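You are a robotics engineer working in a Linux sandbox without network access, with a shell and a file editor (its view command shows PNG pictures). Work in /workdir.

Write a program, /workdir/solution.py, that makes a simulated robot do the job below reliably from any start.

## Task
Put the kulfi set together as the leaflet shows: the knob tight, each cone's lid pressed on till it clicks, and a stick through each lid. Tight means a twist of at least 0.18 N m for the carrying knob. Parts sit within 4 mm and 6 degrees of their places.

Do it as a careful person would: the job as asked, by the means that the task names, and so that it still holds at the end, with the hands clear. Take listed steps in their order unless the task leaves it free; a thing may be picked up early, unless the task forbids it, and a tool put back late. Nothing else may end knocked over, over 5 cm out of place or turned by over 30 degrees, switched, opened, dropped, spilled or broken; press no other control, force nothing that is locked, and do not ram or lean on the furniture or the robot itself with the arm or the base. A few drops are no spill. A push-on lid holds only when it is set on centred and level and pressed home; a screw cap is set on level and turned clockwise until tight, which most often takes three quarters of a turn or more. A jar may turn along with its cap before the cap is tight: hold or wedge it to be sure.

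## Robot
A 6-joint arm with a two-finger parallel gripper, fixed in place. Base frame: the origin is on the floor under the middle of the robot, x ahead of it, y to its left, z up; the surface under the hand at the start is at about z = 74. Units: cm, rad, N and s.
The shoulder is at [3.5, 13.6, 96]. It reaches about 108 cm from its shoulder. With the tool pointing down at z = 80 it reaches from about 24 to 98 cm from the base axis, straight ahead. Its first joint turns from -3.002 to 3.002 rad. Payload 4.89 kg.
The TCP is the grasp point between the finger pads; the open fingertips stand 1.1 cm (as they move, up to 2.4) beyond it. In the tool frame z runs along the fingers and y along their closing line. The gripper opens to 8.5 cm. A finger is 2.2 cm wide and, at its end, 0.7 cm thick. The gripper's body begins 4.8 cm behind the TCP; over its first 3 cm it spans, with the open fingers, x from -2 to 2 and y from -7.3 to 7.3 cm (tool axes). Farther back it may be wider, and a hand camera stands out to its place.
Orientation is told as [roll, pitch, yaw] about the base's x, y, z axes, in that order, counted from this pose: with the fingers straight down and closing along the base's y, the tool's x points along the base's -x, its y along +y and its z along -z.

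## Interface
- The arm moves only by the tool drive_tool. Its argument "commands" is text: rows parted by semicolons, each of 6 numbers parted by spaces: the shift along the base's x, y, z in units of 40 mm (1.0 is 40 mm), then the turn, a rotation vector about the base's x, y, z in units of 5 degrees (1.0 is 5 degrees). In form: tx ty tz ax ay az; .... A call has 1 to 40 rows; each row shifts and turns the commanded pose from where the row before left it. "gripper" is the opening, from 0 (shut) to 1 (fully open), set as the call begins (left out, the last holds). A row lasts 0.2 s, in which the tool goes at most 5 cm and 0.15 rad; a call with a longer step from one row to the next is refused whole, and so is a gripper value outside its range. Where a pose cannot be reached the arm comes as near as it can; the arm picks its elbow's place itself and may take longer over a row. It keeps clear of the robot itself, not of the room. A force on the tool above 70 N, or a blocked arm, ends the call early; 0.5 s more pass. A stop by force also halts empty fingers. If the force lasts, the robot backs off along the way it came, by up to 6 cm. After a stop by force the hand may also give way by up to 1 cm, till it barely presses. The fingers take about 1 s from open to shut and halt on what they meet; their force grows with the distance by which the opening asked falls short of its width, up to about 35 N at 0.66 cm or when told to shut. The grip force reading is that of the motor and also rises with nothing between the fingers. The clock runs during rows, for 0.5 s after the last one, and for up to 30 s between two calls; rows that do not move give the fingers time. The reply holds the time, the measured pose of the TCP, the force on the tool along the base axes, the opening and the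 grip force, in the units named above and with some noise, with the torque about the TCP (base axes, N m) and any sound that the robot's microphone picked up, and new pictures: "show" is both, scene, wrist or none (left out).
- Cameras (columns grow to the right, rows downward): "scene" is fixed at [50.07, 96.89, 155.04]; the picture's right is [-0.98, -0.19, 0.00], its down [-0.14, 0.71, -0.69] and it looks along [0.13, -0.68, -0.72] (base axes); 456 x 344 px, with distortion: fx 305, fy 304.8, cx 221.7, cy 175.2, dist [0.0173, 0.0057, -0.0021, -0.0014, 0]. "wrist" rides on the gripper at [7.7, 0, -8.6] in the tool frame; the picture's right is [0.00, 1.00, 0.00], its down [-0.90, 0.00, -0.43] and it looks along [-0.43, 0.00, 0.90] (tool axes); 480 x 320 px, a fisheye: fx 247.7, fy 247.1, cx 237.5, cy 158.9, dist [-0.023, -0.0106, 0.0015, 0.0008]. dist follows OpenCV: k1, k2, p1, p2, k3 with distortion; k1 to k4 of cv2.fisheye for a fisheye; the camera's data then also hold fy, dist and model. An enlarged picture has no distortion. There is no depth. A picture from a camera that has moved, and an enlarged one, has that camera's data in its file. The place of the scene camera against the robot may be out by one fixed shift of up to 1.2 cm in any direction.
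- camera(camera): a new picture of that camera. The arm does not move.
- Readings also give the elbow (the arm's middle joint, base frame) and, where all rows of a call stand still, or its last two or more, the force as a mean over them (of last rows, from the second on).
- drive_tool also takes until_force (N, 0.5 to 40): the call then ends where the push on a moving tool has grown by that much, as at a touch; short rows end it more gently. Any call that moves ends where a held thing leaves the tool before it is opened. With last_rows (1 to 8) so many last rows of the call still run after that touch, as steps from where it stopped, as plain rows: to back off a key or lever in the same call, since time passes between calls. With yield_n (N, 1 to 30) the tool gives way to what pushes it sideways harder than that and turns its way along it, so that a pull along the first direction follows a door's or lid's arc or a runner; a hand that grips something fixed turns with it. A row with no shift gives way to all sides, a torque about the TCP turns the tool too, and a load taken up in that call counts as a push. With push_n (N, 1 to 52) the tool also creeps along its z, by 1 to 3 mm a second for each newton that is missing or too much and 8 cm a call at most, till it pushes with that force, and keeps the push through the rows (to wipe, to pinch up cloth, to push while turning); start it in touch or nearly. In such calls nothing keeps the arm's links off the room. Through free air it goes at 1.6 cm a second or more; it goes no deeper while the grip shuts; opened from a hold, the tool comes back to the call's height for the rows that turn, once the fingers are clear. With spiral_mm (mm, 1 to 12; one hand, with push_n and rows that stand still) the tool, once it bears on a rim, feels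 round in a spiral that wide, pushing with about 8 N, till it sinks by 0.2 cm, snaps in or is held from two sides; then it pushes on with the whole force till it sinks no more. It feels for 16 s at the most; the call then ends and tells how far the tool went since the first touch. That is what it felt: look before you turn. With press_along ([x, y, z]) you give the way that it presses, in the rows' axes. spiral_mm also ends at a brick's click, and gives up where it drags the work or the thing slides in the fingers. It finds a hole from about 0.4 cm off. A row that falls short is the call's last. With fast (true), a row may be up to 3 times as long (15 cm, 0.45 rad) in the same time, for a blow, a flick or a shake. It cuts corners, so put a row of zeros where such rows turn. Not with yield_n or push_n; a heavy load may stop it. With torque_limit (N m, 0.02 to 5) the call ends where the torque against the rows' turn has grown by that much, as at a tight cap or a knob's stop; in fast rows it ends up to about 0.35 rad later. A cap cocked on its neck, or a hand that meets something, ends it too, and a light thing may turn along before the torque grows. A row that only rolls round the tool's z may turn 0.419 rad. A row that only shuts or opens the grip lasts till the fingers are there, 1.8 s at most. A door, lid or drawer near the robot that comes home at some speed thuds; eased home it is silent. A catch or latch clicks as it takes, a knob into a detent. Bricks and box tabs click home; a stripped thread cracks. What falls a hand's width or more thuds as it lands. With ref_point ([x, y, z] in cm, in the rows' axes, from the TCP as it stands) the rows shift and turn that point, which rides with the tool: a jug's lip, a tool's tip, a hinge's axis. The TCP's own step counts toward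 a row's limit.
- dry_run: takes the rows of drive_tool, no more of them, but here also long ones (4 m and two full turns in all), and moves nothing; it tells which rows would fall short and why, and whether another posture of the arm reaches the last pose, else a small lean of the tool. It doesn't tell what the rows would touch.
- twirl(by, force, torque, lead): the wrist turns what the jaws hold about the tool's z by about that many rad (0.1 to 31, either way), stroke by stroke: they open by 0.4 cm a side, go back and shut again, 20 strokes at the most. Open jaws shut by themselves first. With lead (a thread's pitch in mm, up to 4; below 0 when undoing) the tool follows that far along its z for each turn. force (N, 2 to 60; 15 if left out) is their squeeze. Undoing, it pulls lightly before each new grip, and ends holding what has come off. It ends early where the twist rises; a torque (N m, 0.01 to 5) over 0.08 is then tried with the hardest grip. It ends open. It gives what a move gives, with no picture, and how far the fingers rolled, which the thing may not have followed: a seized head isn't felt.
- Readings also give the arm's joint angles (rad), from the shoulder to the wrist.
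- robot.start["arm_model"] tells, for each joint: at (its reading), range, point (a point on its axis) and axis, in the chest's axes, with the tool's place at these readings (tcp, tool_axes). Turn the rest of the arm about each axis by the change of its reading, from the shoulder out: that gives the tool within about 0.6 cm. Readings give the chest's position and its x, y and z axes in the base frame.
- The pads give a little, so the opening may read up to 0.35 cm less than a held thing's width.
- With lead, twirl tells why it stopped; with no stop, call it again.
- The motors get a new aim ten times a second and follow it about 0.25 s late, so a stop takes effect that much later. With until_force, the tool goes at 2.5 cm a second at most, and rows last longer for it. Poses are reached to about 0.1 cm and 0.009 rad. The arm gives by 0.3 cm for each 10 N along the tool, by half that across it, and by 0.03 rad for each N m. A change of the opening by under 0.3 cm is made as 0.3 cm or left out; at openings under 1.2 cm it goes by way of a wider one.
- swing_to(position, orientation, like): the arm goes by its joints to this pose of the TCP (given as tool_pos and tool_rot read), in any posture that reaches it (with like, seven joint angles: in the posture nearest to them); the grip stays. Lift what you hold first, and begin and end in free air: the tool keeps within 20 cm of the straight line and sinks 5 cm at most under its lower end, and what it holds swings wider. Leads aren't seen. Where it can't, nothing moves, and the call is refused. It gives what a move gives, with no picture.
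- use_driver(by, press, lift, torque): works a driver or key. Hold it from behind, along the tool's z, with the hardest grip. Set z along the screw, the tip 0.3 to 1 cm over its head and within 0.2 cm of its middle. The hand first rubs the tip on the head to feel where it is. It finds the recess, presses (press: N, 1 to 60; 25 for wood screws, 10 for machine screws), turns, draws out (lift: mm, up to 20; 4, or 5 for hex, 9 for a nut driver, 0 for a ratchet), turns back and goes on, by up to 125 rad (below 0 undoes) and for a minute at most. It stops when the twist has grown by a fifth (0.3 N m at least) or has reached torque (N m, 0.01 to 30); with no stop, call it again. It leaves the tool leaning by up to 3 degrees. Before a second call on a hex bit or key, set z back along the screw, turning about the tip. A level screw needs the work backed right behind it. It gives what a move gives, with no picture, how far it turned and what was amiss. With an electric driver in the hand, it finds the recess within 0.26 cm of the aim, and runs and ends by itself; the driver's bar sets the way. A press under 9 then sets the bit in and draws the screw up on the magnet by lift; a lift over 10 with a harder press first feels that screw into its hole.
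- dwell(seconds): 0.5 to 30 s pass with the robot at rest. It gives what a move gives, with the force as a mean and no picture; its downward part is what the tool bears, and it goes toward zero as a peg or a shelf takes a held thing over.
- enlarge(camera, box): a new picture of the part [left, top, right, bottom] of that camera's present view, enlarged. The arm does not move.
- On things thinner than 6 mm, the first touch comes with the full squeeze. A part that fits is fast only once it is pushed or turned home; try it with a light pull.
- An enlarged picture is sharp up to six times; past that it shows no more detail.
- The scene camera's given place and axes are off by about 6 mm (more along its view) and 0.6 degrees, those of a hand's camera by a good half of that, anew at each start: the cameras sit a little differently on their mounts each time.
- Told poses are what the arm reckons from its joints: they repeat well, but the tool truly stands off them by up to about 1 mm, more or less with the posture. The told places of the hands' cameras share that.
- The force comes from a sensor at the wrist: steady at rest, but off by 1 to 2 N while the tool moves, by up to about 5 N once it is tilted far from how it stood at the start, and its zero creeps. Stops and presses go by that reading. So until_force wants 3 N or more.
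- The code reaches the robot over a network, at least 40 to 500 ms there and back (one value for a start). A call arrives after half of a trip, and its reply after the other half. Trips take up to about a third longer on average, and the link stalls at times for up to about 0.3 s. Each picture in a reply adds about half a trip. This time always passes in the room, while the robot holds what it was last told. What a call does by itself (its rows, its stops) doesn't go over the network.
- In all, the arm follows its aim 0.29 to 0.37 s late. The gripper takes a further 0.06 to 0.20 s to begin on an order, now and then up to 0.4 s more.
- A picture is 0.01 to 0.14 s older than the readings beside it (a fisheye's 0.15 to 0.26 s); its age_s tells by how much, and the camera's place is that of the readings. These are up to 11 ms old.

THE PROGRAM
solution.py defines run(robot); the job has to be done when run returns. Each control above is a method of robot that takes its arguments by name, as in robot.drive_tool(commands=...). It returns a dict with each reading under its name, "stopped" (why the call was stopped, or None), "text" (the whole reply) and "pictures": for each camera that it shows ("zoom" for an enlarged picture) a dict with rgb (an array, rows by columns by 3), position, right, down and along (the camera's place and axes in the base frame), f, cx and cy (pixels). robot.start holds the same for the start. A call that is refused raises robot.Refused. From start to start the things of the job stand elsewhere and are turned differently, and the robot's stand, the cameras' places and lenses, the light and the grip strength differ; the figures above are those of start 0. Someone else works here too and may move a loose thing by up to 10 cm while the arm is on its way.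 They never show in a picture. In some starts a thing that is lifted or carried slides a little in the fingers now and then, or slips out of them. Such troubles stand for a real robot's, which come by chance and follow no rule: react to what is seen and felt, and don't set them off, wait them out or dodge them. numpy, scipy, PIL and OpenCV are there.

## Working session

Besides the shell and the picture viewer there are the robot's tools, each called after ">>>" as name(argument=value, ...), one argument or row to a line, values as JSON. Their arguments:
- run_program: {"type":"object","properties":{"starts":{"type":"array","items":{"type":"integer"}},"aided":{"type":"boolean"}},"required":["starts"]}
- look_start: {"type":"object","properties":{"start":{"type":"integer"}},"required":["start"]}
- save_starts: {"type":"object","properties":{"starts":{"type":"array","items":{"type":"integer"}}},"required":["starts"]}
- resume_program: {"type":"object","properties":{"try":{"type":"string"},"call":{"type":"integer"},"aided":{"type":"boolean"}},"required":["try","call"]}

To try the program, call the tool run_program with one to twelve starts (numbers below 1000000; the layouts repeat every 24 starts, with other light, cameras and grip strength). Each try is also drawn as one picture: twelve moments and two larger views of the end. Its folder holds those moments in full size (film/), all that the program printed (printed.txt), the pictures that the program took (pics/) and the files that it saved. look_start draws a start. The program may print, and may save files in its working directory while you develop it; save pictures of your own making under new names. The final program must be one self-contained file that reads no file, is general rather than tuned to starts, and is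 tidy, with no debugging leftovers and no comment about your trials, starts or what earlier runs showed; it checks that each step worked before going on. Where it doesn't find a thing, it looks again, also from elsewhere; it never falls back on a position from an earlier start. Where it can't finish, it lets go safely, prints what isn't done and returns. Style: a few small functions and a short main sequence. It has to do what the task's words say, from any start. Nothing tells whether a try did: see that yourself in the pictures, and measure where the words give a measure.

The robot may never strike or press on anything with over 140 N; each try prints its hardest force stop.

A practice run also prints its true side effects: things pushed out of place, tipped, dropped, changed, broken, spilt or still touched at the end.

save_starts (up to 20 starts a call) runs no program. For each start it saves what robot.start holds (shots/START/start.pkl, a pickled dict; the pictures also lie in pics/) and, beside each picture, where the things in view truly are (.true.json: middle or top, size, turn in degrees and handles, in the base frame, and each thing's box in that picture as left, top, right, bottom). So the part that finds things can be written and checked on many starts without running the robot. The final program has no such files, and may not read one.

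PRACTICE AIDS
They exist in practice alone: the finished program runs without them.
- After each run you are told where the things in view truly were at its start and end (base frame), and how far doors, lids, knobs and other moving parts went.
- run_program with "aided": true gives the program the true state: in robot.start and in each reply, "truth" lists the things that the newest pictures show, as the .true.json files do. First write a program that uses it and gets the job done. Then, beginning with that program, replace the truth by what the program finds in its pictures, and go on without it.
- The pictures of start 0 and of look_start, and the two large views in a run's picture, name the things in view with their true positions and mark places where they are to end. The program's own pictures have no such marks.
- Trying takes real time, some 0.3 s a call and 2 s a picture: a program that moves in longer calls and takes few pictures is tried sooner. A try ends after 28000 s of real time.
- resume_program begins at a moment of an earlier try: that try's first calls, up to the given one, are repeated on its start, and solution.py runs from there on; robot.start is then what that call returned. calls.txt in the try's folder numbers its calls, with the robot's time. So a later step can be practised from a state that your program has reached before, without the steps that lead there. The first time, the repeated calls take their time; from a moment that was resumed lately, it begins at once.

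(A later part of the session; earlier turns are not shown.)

>>> run_program(
  starts=[57,58,59,60,61,62,63,64],
)

```text
start 57: the program ran to its end; ended at 1211 s after 511 calls; force stops 0; side effects: none; picture: runs/022_start57/film.png
truly, at the start (base frame, cm): carrier base middle [81.9, 23.1, 79.1], turned 180.0 degrees; cone rack middle [52.7, 39.0, 77.9], turned 16.0 degrees; kulfi cone middle [64.4, 9.6, 78.1], turned -167.0 degrees; bamboo stick middle [85.6, 44.2, 81.5], turned -77.0 degrees; kulfi cone middle [55.7, 6.7, 78.1], turned -135.0 degrees; bamboo stick middle [86.5, 40.3, 81.5], turned -77.0 degrees; kulfi cone middle [81.9, -30.2, 78.1], turned 37.0 degrees; bamboo stick middle [87.4, 36.4, 81.5], turned -77.0 degrees; kulfi cone middle [63.2, -7.3, 78.1], turned 176.0 degrees; bamboo stick middle [89.2, 45.5, 81.5], turned -77.0 degrees; kulfi cone middle [74.1, 9.0, 78.1], turned -132.0 degrees; bamboo stick middle [90.2, 41.2, 81.5], turned -77.0 degrees; kulfi cone middle [95.9, -10.8, 78.1], turned -90.0 degrees; bamboo stick middle [91.0, 37.7, 81.5], turned -77.0 degrees; carrying knob middle [62.0, 60.3, 75.5], turned -77.0 degrees; cone lid middle [82.8, -5.9, 75.0], turned -32.0 degrees
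truly, at the end (base frame, cm): carrier base middle [80.0, 23.0, 79.1], turned -179.0 degrees; cone rack middle [80.0, 23.0, 78.9], turned 0.0 degrees; kulfi cone middle [73.8, 18.6, 79.1], turned -166.0 degrees; bamboo stick middle [73.8, 18.7, 82.4], turned -117.0 degrees; kulfi cone middle [80.0, 18.7, 79.1], turned -52.0 degrees; bamboo stick middle [80.0, 27.5, 82.4], turned -31.0 degrees; kulfi cone middle [73.9, 27.5, 79.1], turned 81.0 degrees; bamboo stick middle [80.0, 18.7, 82.4], turned -148.0 degrees; kulfi cone middle [80.0, 27.5, 79.1], turned -81.0 degrees; bamboo stick middle [86.3, 27.5, 82.4], turned -102.0 degrees; kulfi cone middle [86.3, 18.6, 79.1], turned -132.0 degrees; bamboo stick middle [73.9, 27.6, 82.4], turned -118.0 degrees; kulfi cone middle [86.3, 27.4, 79.1], turned -60.0 degrees; bamboo stick middle [86.4, 18.7, 82.4], turned -152.0 degrees; carrying knob middle [80.0, 23.0, 84.4], turned -106.0 degrees; cone lid middle [73.9, 27.5, 83.4], turned -2.0 degrees
knob: the knob did not go onto the thread
knob: the knob did not go onto the thread
knob: the knob did not go onto the thread
The kulfi set is put together.

start 58: the program ran to its end; ended at 1110 s after 469 calls; force stops 0; side effects: none; picture: runs/022_start58/film.png
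truly, at the start (base frame, cm): carrier base middle [68.3, 23.5, 79.1], turned -82.0 degrees; cone rack middle [65.2, 49.5, 77.9], turned -69.0 degrees; kulfi cone middle [84.8, 33.0, 78.1], turned -117.0 degrees; bamboo stick middle [81.3, 50.3, 81.5], turned -97.0 degrees; kulfi cone middle [51.5, 0.1, 78.1], turned -128.0 degrees; bamboo stick middle [80.9, 46.3, 81.5], turned -97.0 degrees; kulfi cone middle [92.2, 12.3, 78.1], turned 14.0 degrees; bamboo stick middle [80.4, 42.3, 81.5], turned -97.0 degrees; kulfi cone middle [94.6, 33.4, 78.1], turned 60.0 degrees; bamboo stick middle [85.2, 50.3, 81.5], turned -97.0 degrees; kulfi cone middle [87.3, -4.8, 78.1], turned -58.0 degrees; bamboo stick middle [84.6, 45.9, 81.5], turned -97.0 degrees; kulfi cone middle [93.8, 5.0, 78.1], turned 30.0 degrees; bamboo stick middle [84.2, 42.3, 81.5], turned -97.0 degrees; carrying knob middle [93.2, 52.3, 75.5], turned 91.0 degrees; cone lid middle [68.9, 2.1, 75.0], turned 18.0 degrees
truly, at the end (base frame, cm): carrier base middle [68.3, 23.5, 79.1], turned -82.0 degrees; cone rack middle [68.3, 23.5, 78.9], turned -82.0 degrees; kulfi cone middle [73.5, 18.0, 79.1], turned 168.0 degrees; bamboo stick middle [71.9, 30.4, 82.4], turned -106.0 degrees; kulfi cone middle [72.7, 24.1, 79.1], turned -106.0 degrees; bamboo stick middle [64.0, 22.9, 82.4], turned -58.0 degrees; kulfi cone middle [71.9, 30.3, 79.1], turned 108.0 degrees; bamboo stick middle [72.7, 24.1, 82.4], turned -126.0 degrees; kulfi cone middle [63.2, 29.0, 79.1], turned -7.0 degrees; bamboo stick middle [63.2, 29.0, 82.4], turned -107.0 degrees; kulfi cone middle [64.1, 22.9, 79.1], turned -34.0 degrees; bamboo stick middle [64.8, 16.8, 82.4], turned -137.0 degrees; kulfi cone middle [64.8,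 16.8, 79.1], turned 97.0 degrees; bamboo stick middle [73.6, 18.0, 82.4], turned -150.0 degrees; carrying knob middle [68.3, 23.5, 84.4], turned 1.0 degrees; cone lid middle [73.5, 18.0, 83.4], turned 46.0 degrees
The kulfi set is put together.

start 59: the program ran to its end; ended at 995 s after 425 calls; force stops 1, the hardest at 70 N; side effects: none; picture: runs/022_start59/film.png
truly, at the start (base frame, cm): carrier base middle [60.9, 17.9, 79.1], turned 40.0 degrees; cone rack middle [56.9, 44.2, 77.9], turned -22.0 degrees; kulfi cone middle [63.1, -24.1, 78.1], turned -25.0 degrees; bamboo stick middle [80.9, 41.7, 81.5], turned -79.0 degrees; kulfi cone middle [86.2, -0.7, 78.1], turned 81.0 degrees; bamboo stick middle [81.6, 37.8, 81.5], turned -79.0 degrees; kulfi cone middle [57.7, -5.7, 78.1], turned 12.0 degrees; bamboo stick middle [82.4, 33.9, 81.5], turned -79.0 degrees; kulfi cone middle [80.1, 14.7, 78.1], turned -80.0 degrees; bamboo stick middle [84.5, 42.8, 81.5], turned -79.0 degrees; kulfi cone middle [70.7, 0.1, 78.1], turned 16.0 degrees; bamboo stick middle [85.3, 38.5, 81.5], turned -79.0 degrees; kulfi cone middle [74.8, -28.1, 78.1], turned -68.0 degrees; bamboo stick middle [86.0, 35.0, 81.5], turned -79.0 degrees; carrying knob middle [87.2, 51.6, 75.5], turned -127.0 degrees; cone lid middle [74.5, -14.7, 75.0], turned 85.0 degrees
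truly, at the end (base frame, cm): carrier base middle [60.9, 17.9, 79.1], turned 40.0 degrees; cone rack middle [60.8, 18.0, 78.9], turned -140.0 degrees; kulfi cone middle [58.0, 21.3, 79.1], turned -32.0 degrees; bamboo stick middle [80.9, 41.7, 81.5], turned -79.0 degrees; kulfi cone middle [62.8, 25.3, 79.1], turned 119.0 degrees; bamboo stick middle [81.6, 37.8, 81.5], turned -79.0 degrees; kulfi cone middle [63.7, 14.5, 79.1], turned -7.0 degrees; bamboo stick middle [82.4, 33.9, 81.5], turned -79.0 degrees; kulfi cone middle [53.3, 17.4, 79.1], turned -58.0 degrees; bamboo stick middle [84.5, 42.8, 81.5], turned -79.0 degrees; kulfi cone middle [59.0, 10.6, 79.1], turned 49.0 degrees; bamboo stick middle [85.3, 38.5, 81.5], turned -79.0 degrees; kulfi cone middle [68.4, 18.5, 79.1], turned -28.0 degrees; bamboo stick middle [86.0, 35.0, 81.5], turned -79.0 degrees; carrying knob middle [60.9, 17.9, 84.4], turned -150.0 degrees; cone lid middle [68.4, 18.5, 83.4], turned 115.0 degrees
lid: stopped in row 4: the held thing left the tool; the commanded pos
lid: the base is not to be seen
lid: the base is not to be seen
lid: the base is not to be seen
Not done: a lid could not be fitted.

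start 60: the program ran to its end; ended at 1063 s after 442 calls; force stops 0; side effects: none; picture: runs/022_start60/film.png
truly, at the start (base frame, cm): carrier base middle [60.9, 18.5, 79.1], turned -86.0 degrees; cone rack middle [61.7, 55.6, 77.9], turned -140.0 degrees; kulfi cone middle [75.5, 16.7, 78.1], turned -160.0 degrees; bamboo stick middle [78.8, 37.5, 81.5], turned -112.0 degrees; kulfi cone middle [84.2, 20.1, 78.1], turned 47.0 degrees; bamboo stick middle [77.2, 33.8, 81.5], turned -112.0 degrees; kulfi cone middle [94.0, -11.6, 78.1], turned -87.0 degrees; bamboo stick middle [75.7, 30.1, 81.5], turned -112.0 degrees; kulfi cone middle [83.5, 9.0, 78.1], turned 3.0 degrees; bamboo stick middle [82.4, 36.5, 81.5], turned -112.0 degrees; kulfi cone middle [67.5, -13.5, 78.1], turned -174.0 degrees; bamboo stick middle [80.8, 32.4, 81.5], turned -112.0 degrees; kulfi cone middle [79.5, -15.2, 78.1], turned 15.0 degrees; bamboo stick middle [79.4, 29.1, 81.5], turned -112.0 degrees; carrying knob middle [43.5, 16.3, 75.5], turned -137.0 degrees; cone lid middle [81.5, -5.6, 75.0], turned 55.0 degrees
truly, at the end (base frame, cm): carrier base middle [60.9, 18.5, 79.1], turned -86.0 degrees; cone rack middle [60.8, 18.4, 78.9], turned -86.0 degrees; kulfi cone middle [56.5, 18.2, 79.1], turned -158.0 degrees; bamboo stick middle [78.8, 37.5, 81.5], turned -112.0 degrees; kulfi cone middle [56.9, 12.0, 79.1], turned 109.0 degrees; bamboo stick middle [77.2, 33.8, 81.5], turned -112.0 degrees; kulfi cone middle [56.1, 24.4, 79.1], turned 0.0 degrees; bamboo stick middle [75.7, 30.1, 81.5], turned -112.0 degrees; kulfi cone middle [64.8, 25.0, 79.1], turned 71.0 degrees; bamboo stick middle [82.4, 36.5, 81.5], turned -112.0 degrees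; kulfi cone middle [65.3, 18.7, 79.1], turned -136.0 degrees; bamboo stick middle [80.8, 32.4, 81.5], turned -112.0 degrees; kulfi cone middle [65.7, 12.6, 79.1], turned -14.0 degrees; bamboo stick middle [79.4, 29.1, 81.5], turned -112.0 degrees; carrying knob middle [60.9, 18.5, 84.4], turned -150.0 degrees; cone lid middle [56.1, 24.4, 83.4], turned 87.0 degrees
lid: stopped in row 17: the held thing left the tool; the commanded po
lid: stopped in row 3: the held thing left the tool; the commanded pos
lid: no lid is in sight and in reach
lid: no lid is in sight and in reach
lid: no lid is in sight and in reach
Not done: a lid could not be fitted.

start 61: the program ran to its end; ended at 298 s after 125 calls; force stops 0; side effects: none; picture: runs/022_start61/film.png
truly, at the start (base frame, cm): carrier base middle [55.0, 20.7, 79.1], turned -152.0 degrees; cone rack middle [45.1, 49.5, 77.9], turned 162.0 degrees; kulfi cone middle [82.6, 0.4, 78.1], turned -48.0 degrees; bamboo stick middle [72.4, 49.9, 81.5], turned -91.0 degrees; kulfi cone middle [75.7, -9.0, 78.1], turned 46.0 degrees; bamboo stick middle [72.3, 45.9, 81.5], turned -91.0 degrees; kulfi cone middle [83.4, -10.1, 78.1], turned -109.0 degrees; bamboo stick middle [72.2, 41.9, 81.5], turned -91.0 degrees; kulfi cone middle [34.5, 12.1, 78.1], turned 18.0 degrees; bamboo stick middle [76.3, 50.3, 81.5], turned -91.0 degrees; kulfi cone middle [69.1, -28.4, 78.1], turned -147.0 degrees; bamboo stick middle [76.1, 45.8, 81.5], turned -91.0 degrees; kulfi cone middle [72.2, 13.4, 78.1], turned -14.0 degrees; bamboo stick middle [76.0, 42.3, 81.5], turned -91.0 degrees; carrying knob middle [76.0, 59.4, 75.5], turned 101.0 degrees; cone lid middle [78.6, 21.8, 75.0], turned 42.0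 degrees
truly, at the end (base frame, cm): carrier base middle [54.7, 20.6, 79.1], turned -152.0 degrees; cone rack middle [54.6, 20.6, 78.9], turned 29.0 degrees; kulfi cone middle [82.6, 0.4, 78.1], turned -48.0 degrees; bamboo stick middle [72.4, 49.9, 81.5], turned -91.0 degrees; kulfi cone middle [75.7, -9.0, 78.1], turned 46.0 degrees; bamboo stick middle [72.3, 45.9, 81.5], turned -91.0 degrees; bamboo stick middle [72.2, 41.9, 81.5], turned -91.0 degrees; kulfi cone middle [34.5, 12.1, 78.1], turned 18.0 degrees; bamboo stick middle [76.3, 50.3, 81.5], turned -91.0 degrees; kulfi cone middle [69.1, -28.4, 78.1], turned -147.0 degrees; bamboo stick middle [76.1, 45.8, 81.5], turned -91.0 degrees; kulfi cone middle [72.2, 13.4, 78.1], turned -14.0 degrees; bamboo stick middle [76.0, 42.3, 81.5], turned -91.0 degrees; carrying knob middle [76.0, 59.4, 75.5], turned 101.0 degrees; cone lid middle [78.6, 21.8, 75.0], turned 42.0 degrees; cone lid middle [66.6, 2.7, 75.0], turned 80.0 degrees
rack: the rack is not in its place
rack: the base is not to be seen
rack: the base is not to be seen
rack: the base is not to be seen
Not done: a rack could not be fitted.

start 62: the program ran to its end; ended at 1105 s after 459 calls; force stops 0; side effects: none; picture: runs/022_start62/film.png
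truly, at the start (base frame, cm): carrier base middle [62.9, 23.7, 79.1], turned 158.0 degrees; cone rack middle [50.0, 51.7, 77.9], turned -145.0 degrees; kulfi cone middle [39.6, 8.7, 78.1], turned -81.0 degrees; bamboo stick middle [75.8, 49.5, 81.5], turned -87.0 degrees; kulfi cone middle [58.7, -13.4, 78.1], turned 18.0 degrees; bamboo stick middle [76.0, 45.5, 81.5], turned -87.0 degrees; kulfi cone middle [67.6, -25.5, 78.1], turned 95.0 degrees; bamboo stick middle [76.3, 41.5, 81.5], turned -87.0 degrees; kulfi cone middle [70.5, -10.3, 78.1], turned -6.0 degrees; bamboo stick middle [79.6, 50.1, 81.5], turned -87.0 degrees; kulfi cone middle [80.2, 25.3, 78.1], turned 106.0 degrees; bamboo stick middle [79.8, 45.7, 81.5], turned -87.0 degrees; kulfi cone middle [56.3, -24.6, 78.1], turned 14.0 degrees; bamboo stick middle [80.1, 42.1, 81.5], turned -87.0 degrees; carrying knob middle [77.4, 61.2, 75.5], turned 165.0 degrees; cone lid middle [49.0, -0.2, 75.0], turned -133.0 degrees
truly, at the end (base frame, cm): carrier base middle [62.7, 23.8, 79.1], turned 158.0 degrees; cone rack middle [62.7, 23.7, 78.9], turned 158.0 degrees; kulfi cone middle [64.4, 27.8, 79.1], turned -17.0 degrees; bamboo stick middle [75.8, 49.5, 81.5], turned -87.0 degrees; kulfi cone middle [61.0, 19.8, 79.1], turned 98.0 degrees; bamboo stick middle [76.0, 45.5, 81.5], turned -87.0 degrees; kulfi cone middle [66.8, 17.3, 79.1], turned 115.0 degrees; bamboo stick middle [76.3, 41.5, 81.5], turned -87.0 degrees; kulfi cone middle [58.7, 30.2, 79.1], turned 13.0 degrees; bamboo stick middle [79.6, 50.1, 81.5], turned -87.0 degrees; kulfi cone middle [55.3, 22.0, 79.1], turned 98.0 degrees; bamboo stick middle [79.8, 45.7, 81.5], turned -87.0 degrees; kulfi cone middle [70.1,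 25.5, 79.1], turned 66.0 degrees; bamboo stick middle [80.1, 42.1, 81.5], turned -87.0 degrees; carrying knob middle [62.7, 23.8, 84.4], turned 118.0 degrees; cone lid middle [70.1, 25.5, 83.4], turned -110.0 degrees
rack: the rack has moved
lid: stopped in row 3: the held thing left the tool; the commanded pos
lid: no lid is in sight and in reach
lid: no lid is in sight and in reach
lid: no lid is in sight and in reach
Not done: a lid could not be fitted.

start 63: the program ran to its end; ended at 1085 s after 374 calls; force stops 0; side effects: ku lid5 is still touched; picture: runs/022_start63/film.png
truly, at the start (base frame, cm): carrier base middle [54.1, 18.4, 79.1], turned 88.0 degrees; cone rack middle [56.5, 42.8, 77.9], turned 165.0 degrees; kulfi cone middle [69.4, 16.8, 78.1], turned 174.0 degrees; bamboo stick middle [72.2, 38.1, 81.5], turned -71.0 degrees; kulfi cone middle [70.4, 6.8, 78.1], turned 77.0 degrees; bamboo stick middle [73.5, 34.3, 81.5], turned -71.0 degrees; kulfi cone middle [43.5, -21.8, 78.1], turned 110.0 degrees; bamboo stick middle [74.8, 30.5, 81.5], turned -71.0 degrees; kulfi cone middle [71.5, -5.5, 78.1], turned 151.0 degrees; bamboo stick middle [75.6, 39.7, 81.5], turned -71.0 degrees; kulfi cone middle [55.9, -8.0, 78.1], turned 74.0 degrees; bamboo stick middle [77.1, 35.5, 81.5], turned -71.0 degrees; kulfi cone middle [80.0, -0.8, 78.1], turned -72.0 degrees; bamboo stick middle [78.2, 32.1, 81.5], turned -71.0 degrees; carrying knob middle [74.1, 47.8, 75.5], turned 121.0 degrees; cone lid middle [46.1, -3.7, 75.0], turned -129.0 degrees
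truly, at the end (base frame, cm): carrier base middle [54.0, 18.4, 79.1], turned 88.0 degrees; cone rack middle [54.0, 18.4, 78.9], turned -93.0 degrees; kulfi cone middle [58.7, 24.4, 79.1], turned -134.0 degrees; bamboo stick middle [72.2, 38.1, 81.5], turned -71.0 degrees; kulfi cone middle [58.1, 12.0, 79.1], turned 15.0 degrees; bamboo stick middle [73.5, 34.3, 81.5], turned -71.0 degrees; kulfi cone middle [58.5, 18.2, 79.1], turned 167.0 degrees; bamboo stick middle [74.8, 30.5, 81.5], turned -71.0 degrees; kulfi cone middle [49.4, 12.6, 79.1], turned -136.0 degrees; bamboo stick middle [75.6, 39.7, 81.5], turned -71.0 degrees; kulfi cone middle [49.7, 18.6, 79.1], turned 116.0 degrees; bamboo stick middle [77.1, 35.5, 81.5], turned -71.0 degrees; kulfi cone middle [49.9, 24.9, 79.1], turned 15.0 degrees; bamboo stick middle [78.2, 32.1, 81.5], turned -71.0 degrees; carrying knob middle [54.0, 18.4, 84.4], turned 74.0 degrees; cone lid middle [58.5, 18.2, 83.4], turned -101.0 degrees
cone: the rack is not where it was expected
cone: the rack is not where it was expected
cone: the rack is not where it was expected
lid: stopped in row 3: the held thing left the tool; the commanded pos
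lid: the cone is not where it was expected
lid: the cone is not where it was expected
lid: the cone is not where it was expected
Not done: a lid could not be fitted.

start 64: the program ran to its end; ended at 295 s after 121 calls; force stops 0; side effects: none; picture: runs/022_start64/film.png
truly, at the start (base frame, cm): carrier base middle [67.5, 20.1, 79.1], turned -94.0 degrees; cone rack middle [53.6, 49.1, 77.9], turned -54.0 degrees; kulfi cone middle [75.0, 1.8, 78.1], turned -98.0 degrees; bamboo stick middle [76.1, 56.8, 81.5], turned -92.0 degrees; kulfi cone middle [83.9, 2.1, 78.1], turned -12.0 degrees; bamboo stick middle [75.9, 52.8, 81.5], turned -92.0 degrees; kulfi cone middle [59.4, 2.8, 78.1], turned -176.0 degrees; bamboo stick middle [75.8, 48.8, 81.5], turned -92.0 degrees; kulfi cone middle [76.9, 38.4, 78.1], turned 78.0 degrees; bamboo stick middle [79.9, 57.1, 81.5], turned -92.0 degrees; kulfi cone middle [56.0, -7.5, 78.1], turned -2.0 degrees; bamboo stick middle [79.7, 52.7, 81.5], turned -92.0 degrees; kulfi cone middle [81.9, 12.3, 78.1], turned 170.0 degrees; bamboo stick middle [79.6, 49.1, 81.5], turned -92.0 degrees; carrying knob middle [61.2, 66.1, 75.5], turned 56.0 degrees; cone lid middle [40.8, -4.8, 75.0], turned -24.0 degrees
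truly, at the end (base frame, cm): carrier base middle [67.5, 20.1, 79.1], turned -94.0 degrees; cone rack middle [62.7, 23.2, 81.1], turned -104.0 degrees; kulfi cone middle [75.0, 1.8, 78.1], turned -98.0 degrees; bamboo stick middle [76.1, 56.8, 81.5], turned -92.0 degrees; kulfi cone middle [83.9, 2.1, 78.1], turned -12.0 degrees; bamboo stick middle [75.9, 52.8, 81.5], turned -92.0 degrees; kulfi cone middle [59.4, 2.8, 78.1], turned -176.0 degrees; bamboo stick middle [75.8, 48.8, 81.5], turned -92.0 degrees; kulfi cone middle [76.9, 38.4, 78.1], turned 78.0 degrees; bamboo stick middle [79.9, 57.1, 81.5], turned -92.0 degrees; kulfi cone middle [56.0, -7.5, 78.1], turned -2.0 degrees; bamboo stick middle [79.7, 52.7, 81.5], turned -92.0 degrees; kulfi cone middle [81.9, 12.3, 78.1], turned 170.0 degrees; bamboo stick middle [79.6, 49.1, 81.5], turned -92.0 degrees; carrying knob middle [61.2, 66.1, 75.5], turned 56.0 degrees; cone lid middle [40.8, -4.8, 75.0], turned -24.0 degrees
rack: the rack is not where it was expected
rack: stopped in row 22: the held thing left the tool; the commanded p
rack: the base is not to be seen
rack: the base is not to be seen
Not done: a rack could not be fitted.
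```

```bash
cd /workdir && python3 ev.py 022 | cut -c1-150
```

```text
== 022_start57
  [46 t98] #2 inspect rack q=0.85F 81.92,22.91,86.87 d 0.09,-0.15,-0.35 -0,-1,0
  [49 t107] lowered rack 0.44 off -0.06,0.01
  [64 t132] CAL rack q=0.98 81.94,23.08 mount 0.01,-0.12,0.27 -0.05,0.05,-0.10
  [68 t141] #4 measure knob q=0.97 62.01,60.24,74.00 d 0.86,-0.19,-0.00 -0,-0,-0
  [79 t160] lowered knob 1.27 off -0.06,-0.07
  [80 t178] PRINT knob: the knob did not go onto the thread
  [83 t182] #8 inspect knob q=0.53 81.69,23.04,88.46 d 0.01,0.02,-0.00 0,-0,-1
  [84 t182] #9 check_base rack q=0.95 80.94,22.74,75.00 d 1.00,-0.34,0.00 -0,0,2
  [87 t187] lowered knob 1.28 off 0.01,-0.02
  [88 t205] PRINT knob: the knob did not go onto the thread
  [94 t218] lowered knob -0.05 off -0.05,-0.02
  [118 t271] SURVEY l(72,-2) l(83,-6) l(66,-20) l(81,-16) l(53,-15) l(91,3) b(88,41) s(87,37) s(90,41) s(89,45) s(86,45) s(91,37) s(87,41) c(56,6) c(6
  [122 t281] #11 measure knob q=0.98 47.94,62.43,74.00 d -0.51,0.68,0.00 -0,0,-2
  [133 t301] lowered knob 1.29 off -0.03,-0.03
  [134 t319] PRINT knob: the knob did not go onto the thread
  [138 t322] #16 check_base rack q=0.91 79.99,22.92,75.00 d 0.34,0.25,0.00 -0,0,-1
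  [269 t743] lowered lid 0.45 off 0.03,0.03
  [391 t956] lowered lid 0.49 off -0.00,-0.04
  [442 t1057] #86 measure stick q=0.96 85.60,44.02,74.51 d 0.30,-1.23,-0.05 -2,-0,0
  [510 t1209] PRINT The kulfi set is put together.
== 022_start58
  [46 t93] #2 inspect rack q=0.94F 68.09,23.48,86.70 d 0.07,0.04,-0.21 -0,0,-0
  [64 t127] CAL rack q=0.99 68.21,23.48 mount -0.02,-0.02,0.23 0.06,0.01,0.01
  [64 t127] pick knob 93.3,52.6,74.0 tilt 40 spin 0.9 room 1.3
  [76 t160] #6 inspect knob q=0.48 50.06,-26.56,77.99 d -0.16,-0.02,0.14 -0,0,-0
  [79 t165] lowered knob -0.03 off 0.07,-0.07
  [246 t634] lowered lid 0.51 off 0.08,0.01
  [271 t674] lowered lid 0.49 off 0.04,0.01
  [346 t804] lowered lid 0.48 off 0.03,-0.01
  [468 t1108] PRINT The kulfi set is put together.
== 022_start59
  [46 t99] #2 inspect rack q=0.94F 61.02,17.72,86.71 d -0.04,-0.00,-0.25 -0,0,-0
  [49 t106] lowered rack 3.93 off 0.01,-0.01
  [50 t106] SPIRAL 60.77,18.01,82.36 -0,-0,-0 2.6  row 1: it sank and bears again, or is held from two sides; the commanded pose i ch: [-0.05, 0.15, -
  [53 t120] #3 confirm rack q=0.96F 60.84,17.92,75.26 d 0.12,-0.01,-0.26 0,0,0
  [65 t142] CAL rack q=0.98 60.91,17.84 mount 0.06,0.01,0.21 0.13,-0.09,-0.11
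  [69 t152] #4 measure knob q=1.00 87.29,51.60,74.00 d -0.46,0.33,0.13 0,0,1
  [79 t173] lowered knob 0.05 off -0.00,0.05
  [223 t611] lowered lid 0.49 off 0.01,0.02
  [295 t740] lowered lid 0.45 off -0.00,0.08
  [318 t779] lowered lid 0.51 off 0.04,-0.00
  [321 t783] STOP 53.36,17.23,86.37 0,0,0 2.36  row 6: the force on the tool passed its limit at 70 N (the readings are from af
  [353 t840] STOP 62.85,25.21,91.40 0,1,-1 2.28  row 4: the held thing left the tool; the commanded pose is now the measured one
  [353 t841] PRINT lid: stopped in row 4: the held thing left the tool; the commanded pose is now the measured one
  [376 t890] SURVEY b(84,38) s(85,43) s(86,38) s(81,42) s(82,38) s(86,35) s(82,34)
  [376 t890] PRINT lid: the base is not to be seen
  [400 t941] SURVEY b(84,38) s(85,43) s(86,38) s(81,42) s(82,38) s(86,35) s(82,34)
  [400 t941] PRINT lid: the base is not to be seen
  [424 t993] SURVEY b(84,38) s(85,43) s(86,38) s(81,42) s(82,38) s(86,35) s(82,34)
  [424 t993] PRINT lid: the base is not to be seen
  [424 t993] PRINT Not done: a lid could not be fitted.
== 022_start60
  [64 t140] CAL rack q=0.99 60.67,18.48 mount -0.02,-0.01,0.25 0.09,0.08,-0.04
  [79 t168] lowered knob 1.32 off 0.07,0.00
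  [80 t168] SPIRAL 60.68,18.49,87.01 2,0,1 3.03  row 1: it sank and bears again, or is held from two sides; the commanded pose i touch: [-0.02, 0.0, 0
  [208 t587] lowered lid 0.45 off -0.03,-0.02
  [228 t623] STOP 55.46,4.80,97.30 0,0,-0 0.0 thud row 17: the held thing left the tool; the commanded pose is now the measured on
  [228 t627] PRINT lid: stopped in row 17: the held thing left the tool; the commanded pose is now the measured one
  [251 t674] SURVEY l(81,-6) l(58,-17) l(74,3) l(55,2) l(71,-25) b(79,33) s(79,29) s(82,36) s(76,30) s(81,33) s(79,38) s(77,34)
  [361 t886] lowered lid 0.44 off 0.01,-0.03
  [370 t900] STOP 55.89,24.44,90.71 -0,1,0 2.31  row 3: the held thing left the tool; the commanded pose is now the measured one
  [370 t901] PRINT lid: stopped in row 3: the held thing left the tool; the commanded pose is now the measured one
  [393 t951] SURVEY b(79,33) s(82,36) s(76,30) s(79,29) s(77,34) s(81,33) s(79,38)
  [393 t951] PRINT lid: no lid is in sight and in reach
  [417 t1006] SURVEY b(79,33) s(82,36) s(79,29) s(76,31) s(77,34) s(81,33) s(79,38)
  [417 t1006] PRINT lid: no lid is in sight and in reach
  [441 t1060] SURVEY b(79,33) s(79,29) s(79,37) s(76,30) s(82,36) s(81,33) s(77,34)
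  [441 t1060] PRINT lid: no lid is in sight and in reach
  [441 t1060] PRINT Not done: a lid could not be fitted.
== 022_start61
  [46 t102] #2 inspect rack q=0.89F 54.69,21.13,86.72 d 0.19,-0.01,-0.21 0,1,0
  [49 t110] lowered rack 2.58 off 0.02,-0.02
  [53 t135] #3 confirm rack q=0.93F 54.48,20.79,75.34 d -0.00,-0.29,-0.34 1,0,-0
  [53 t135] PRINT rack: the rack is not in its place
  [76 t186] SURVEY l(48,-3) l(58,-7) l(66,3) l(60,-27) l(78,22) l(88,-20) b(74,46) s(76,42) s(76,46) s(76,50) s(72,42) s(72,50) s(72,47) c(83,-10) c(3
  [76 t186] PRINT rack: the base is not to be seen
  [100 t241] SURVEY l(48,-3) l(58,-7) l(66,3) l(60,-27) l(78,22) l(88,-20) b(74,46) s(76,42) s(76,46) s(76,50) s(72,42) s(72,50) s(72,47) c(83,-10) c(
  [100 t241] PRINT rack: the base is not to be seen
  [124 t296] SURVEY l(48,-3) l(58,-7) l(66,3) l(60,-27) l(78,22) l(88,-20) b(74,46) s(76,42) s(76,46) s(76,50) s(72,42) s(72,50) s(72,47) c(83,-10) c(
  [124 t296] PRINT rack: the base is not to be seen
  [124 t296] PRINT Not done: a rack could not be fitted.
== 022_start62
  [42 t86] #1 measure rack q=0.57 48.89,49.37,74.00 d 2.23,-1.24,0.00 0,0,-0
  [42 t86] PRINT rack: the rack has moved
  [66 t139] SURVEY r(44,46) l(36,-15) l(42,17) l(49,-0) l(62,-1) l(70,1) l(81,-16) b(78,46) s(76,46) s(76,50) s(80,50) s(81,42) s(77,41) s(80,46) c(40
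  [77 t163] #4 inspect rack q=1.00F 62.88,23.44,86.94 d 0.05,0.02,-0.45 0,-1,0
  [80 t170] lowered rack 3.60 off 0.03,0.06
  [84 t197] #5 confirm rack q=1.00F 62.60,23.70,75.29 d 0.24,0.06,-0.29 -0,0,1
  [96 t219] CAL rack q=0.97 62.67,23.64 mount -0.03,-0.06,0.31 0.07,0.00,0.13
  [110 t250] lowered knob -0.01 off -0.00,0.06
  [305 t799] lowered lid 0.46 off 0.00,0.00
  [379 t933] lowered lid 0.46 off 0.03,-0.00
  [387 t946] STOP 55.38,21.92,90.99 -1,-1,-0 2.32  row 3: the held thing left the tool; the commanded pose is now the measured one
  [387 t947] PRINT lid: stopped in row 3: the held thing left the tool; the commanded pose is now the measured one
  [410 t996] SURVEY b(78,46) s(77,46) s(80,45) s(81,42) s(76,50) s(80,50) s(77,42)
  [410 t996] PRINT lid: no lid is in sight and in reach
  [434 t1049] SURVEY b(78,46) s(80,46) s(76,46) s(75,50) s(80,50) s(81,42) s(76,42)
  [434 t1049] PRINT lid: no lid is in sight and in reach
  [458 t1102] SURVEY b(78,46) s(81,42) s(76,50) s(76,46) s(80,46) s(80,50) s(76,42)
  [458 t1102] PRINT lid: no lid is in sight and in reach
  [458 t1102] PRINT Not done: a lid could not be fitted.
== 022_start63
  [46 t120] #2 inspect rack q=0.96F 54.15,18.35,86.77 d 0.12,-0.13,-0.30 -1,0,-0
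  [49 t129] lowered rack 3.24 off -0.01,-0.10
  [53 t157] #3 confirm rack q=1.00F 54.07,18.38,75.31 d 0.12,-0.02,-0.31 -1,0,0
  [65 t184] CAL rack q=0.98 54.13,18.47 mount 0.02,-0.07,0.29 0.01,-0.07,0.07
  [80 t221] lowered knob 1.37 off 0.06,-0.10
  [81 t221] SPIRAL 54.04,18.42,86.93 0,-0,0 3.0  row 1: it sank and bears again, or is held from two sides; the commanded pose i ch: [-0.16, 0.06, -0.
  [188 t633] #37 check_base rack q=0.29 54.14,18.48,75.00 d -0.03,-0.01,0.00 -0,-0,-0
  [188 t633] PRINT cone: the rack is not where it was expected
  [192 t638] #39 check_base rack q=0.29 54.13,18.49,75.00 d -0.04,0.00,0.00 -0,-0,-0
  [192 t638] PRINT cone: the rack is not where it was expected
  [222 t719] SURVEY l(46,-4) l(62,-20) l(53,-30) l(73,-17) l(95,-5) l(83,-29) b(75,35) s(75,31) s(79,32) s(77,36) s(76,39) s(73,38) s(73,35) c(36,56)
  [234 t748] #44 check_base rack q=0.30 54.10,18.48,75.00 d -0.06,0.02,0.00 -0,0,-0
  [234 t748] PRINT cone: the rack is not where it was expected
  [238 t754] #46 check_base rack q=0.30 54.15,18.49,75.00 d -0.09,-0.01,0.00 0,0,0
  [291 t877] STOP 49.81,18.62,91.01 -0,-0,-1 2.28  row 3: the held thing left the tool; the commanded pose is now the measured one
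  [291 t879] PRINT lid: stopped in row 3: the held thing left the tool; the commanded pose is now the measured one
  [314 t935] SURVEY l(62,-20) l(73,-17) l(95,-5) l(83,-29) b(75,35) s(77,36) s(75,30) s(79,32) s(76,39) s(72,39) s(74,35)
  [327 t971] #60 press_lid cone q=0.11 49.65,16.84,75.00 d 0.40,-1.67,-0.00 0,0,-1
  [327 t971] PRINT lid: the cone is not where it was expected
  [333 t986] lowered lid -0.02 off -0.03,0.00
  [356 t1042] SURVEY l(53,-7) l(73,-17) l(95,-5) l(83,-28) b(75,35) s(75,31) s(79,32) s(77,36) s(76,39) s(73,35) s(72,38)
  [369 t1076] #65 press_lid cone q=0.07 49.55,16.84,75.00 d 0.59,-1.63,-0.00 -0,0,-1
  [369 t1076] PRINT lid: the cone is not where it was expected
  [373 t1081] #67 press_lid cone q=0.09 49.57,16.82,75.00 d 0.58,-1.66,-0.00 -0,0,-0
  [373 t1081] PRINT lid: the cone is not where it was expected
  [373 t1081] PRINT Not done: a lid could not be fitted.
== 022_start64
  [39 t93] #0 measure rack q=0.06 55.00,49.71,74.00 d -1.48,-0.37,-0.00 -0,0,0
  [39 t93] PRINT rack: the rack is not where it was expected
  [63 t151] SURVEY r(48,50) l(41,-5) l(80,-12) l(52,9) l(50,20) l(65,-13) l(93,-16) b(78,53) s(80,49) s(80,57) s(76,49) s(80,53) s(76,53) s(76,56) c(7
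  [73 t173] STOP 67.44,20.05,94.08 -0,0,0 0.0 thud row 22: the held thing left the tool; the commanded pose is now the measured on
  [73 t179] PRINT rack: stopped in row 22: the held thing left the tool; the commanded pose is now the measured one
  [96 t233] SURVEY l(41,-5) l(80,-12) l(52,9) l(50,20) l(65,-13) l(93,-16) b(78,53) s(80,49) s(80,57) s(76,49) s(80,53) s(76,53) s(76,56) c(77,38) c(8
  [96 t233] PRINT rack: the base is not to be seen
  [120 t292] SURVEY l(41,-5) l(80,-12) l(52,9) l(50,20) l(65,-13) l(93,-16) b(78,53) s(80,49) s(80,57) s(76,49) s(80,53) s(76,53) s(76,56) c(77,38) c(
  [120 t292] PRINT rack: the base is not to be seen
  [120 t292] PRINT Not done: a rack could not be fitted.
```

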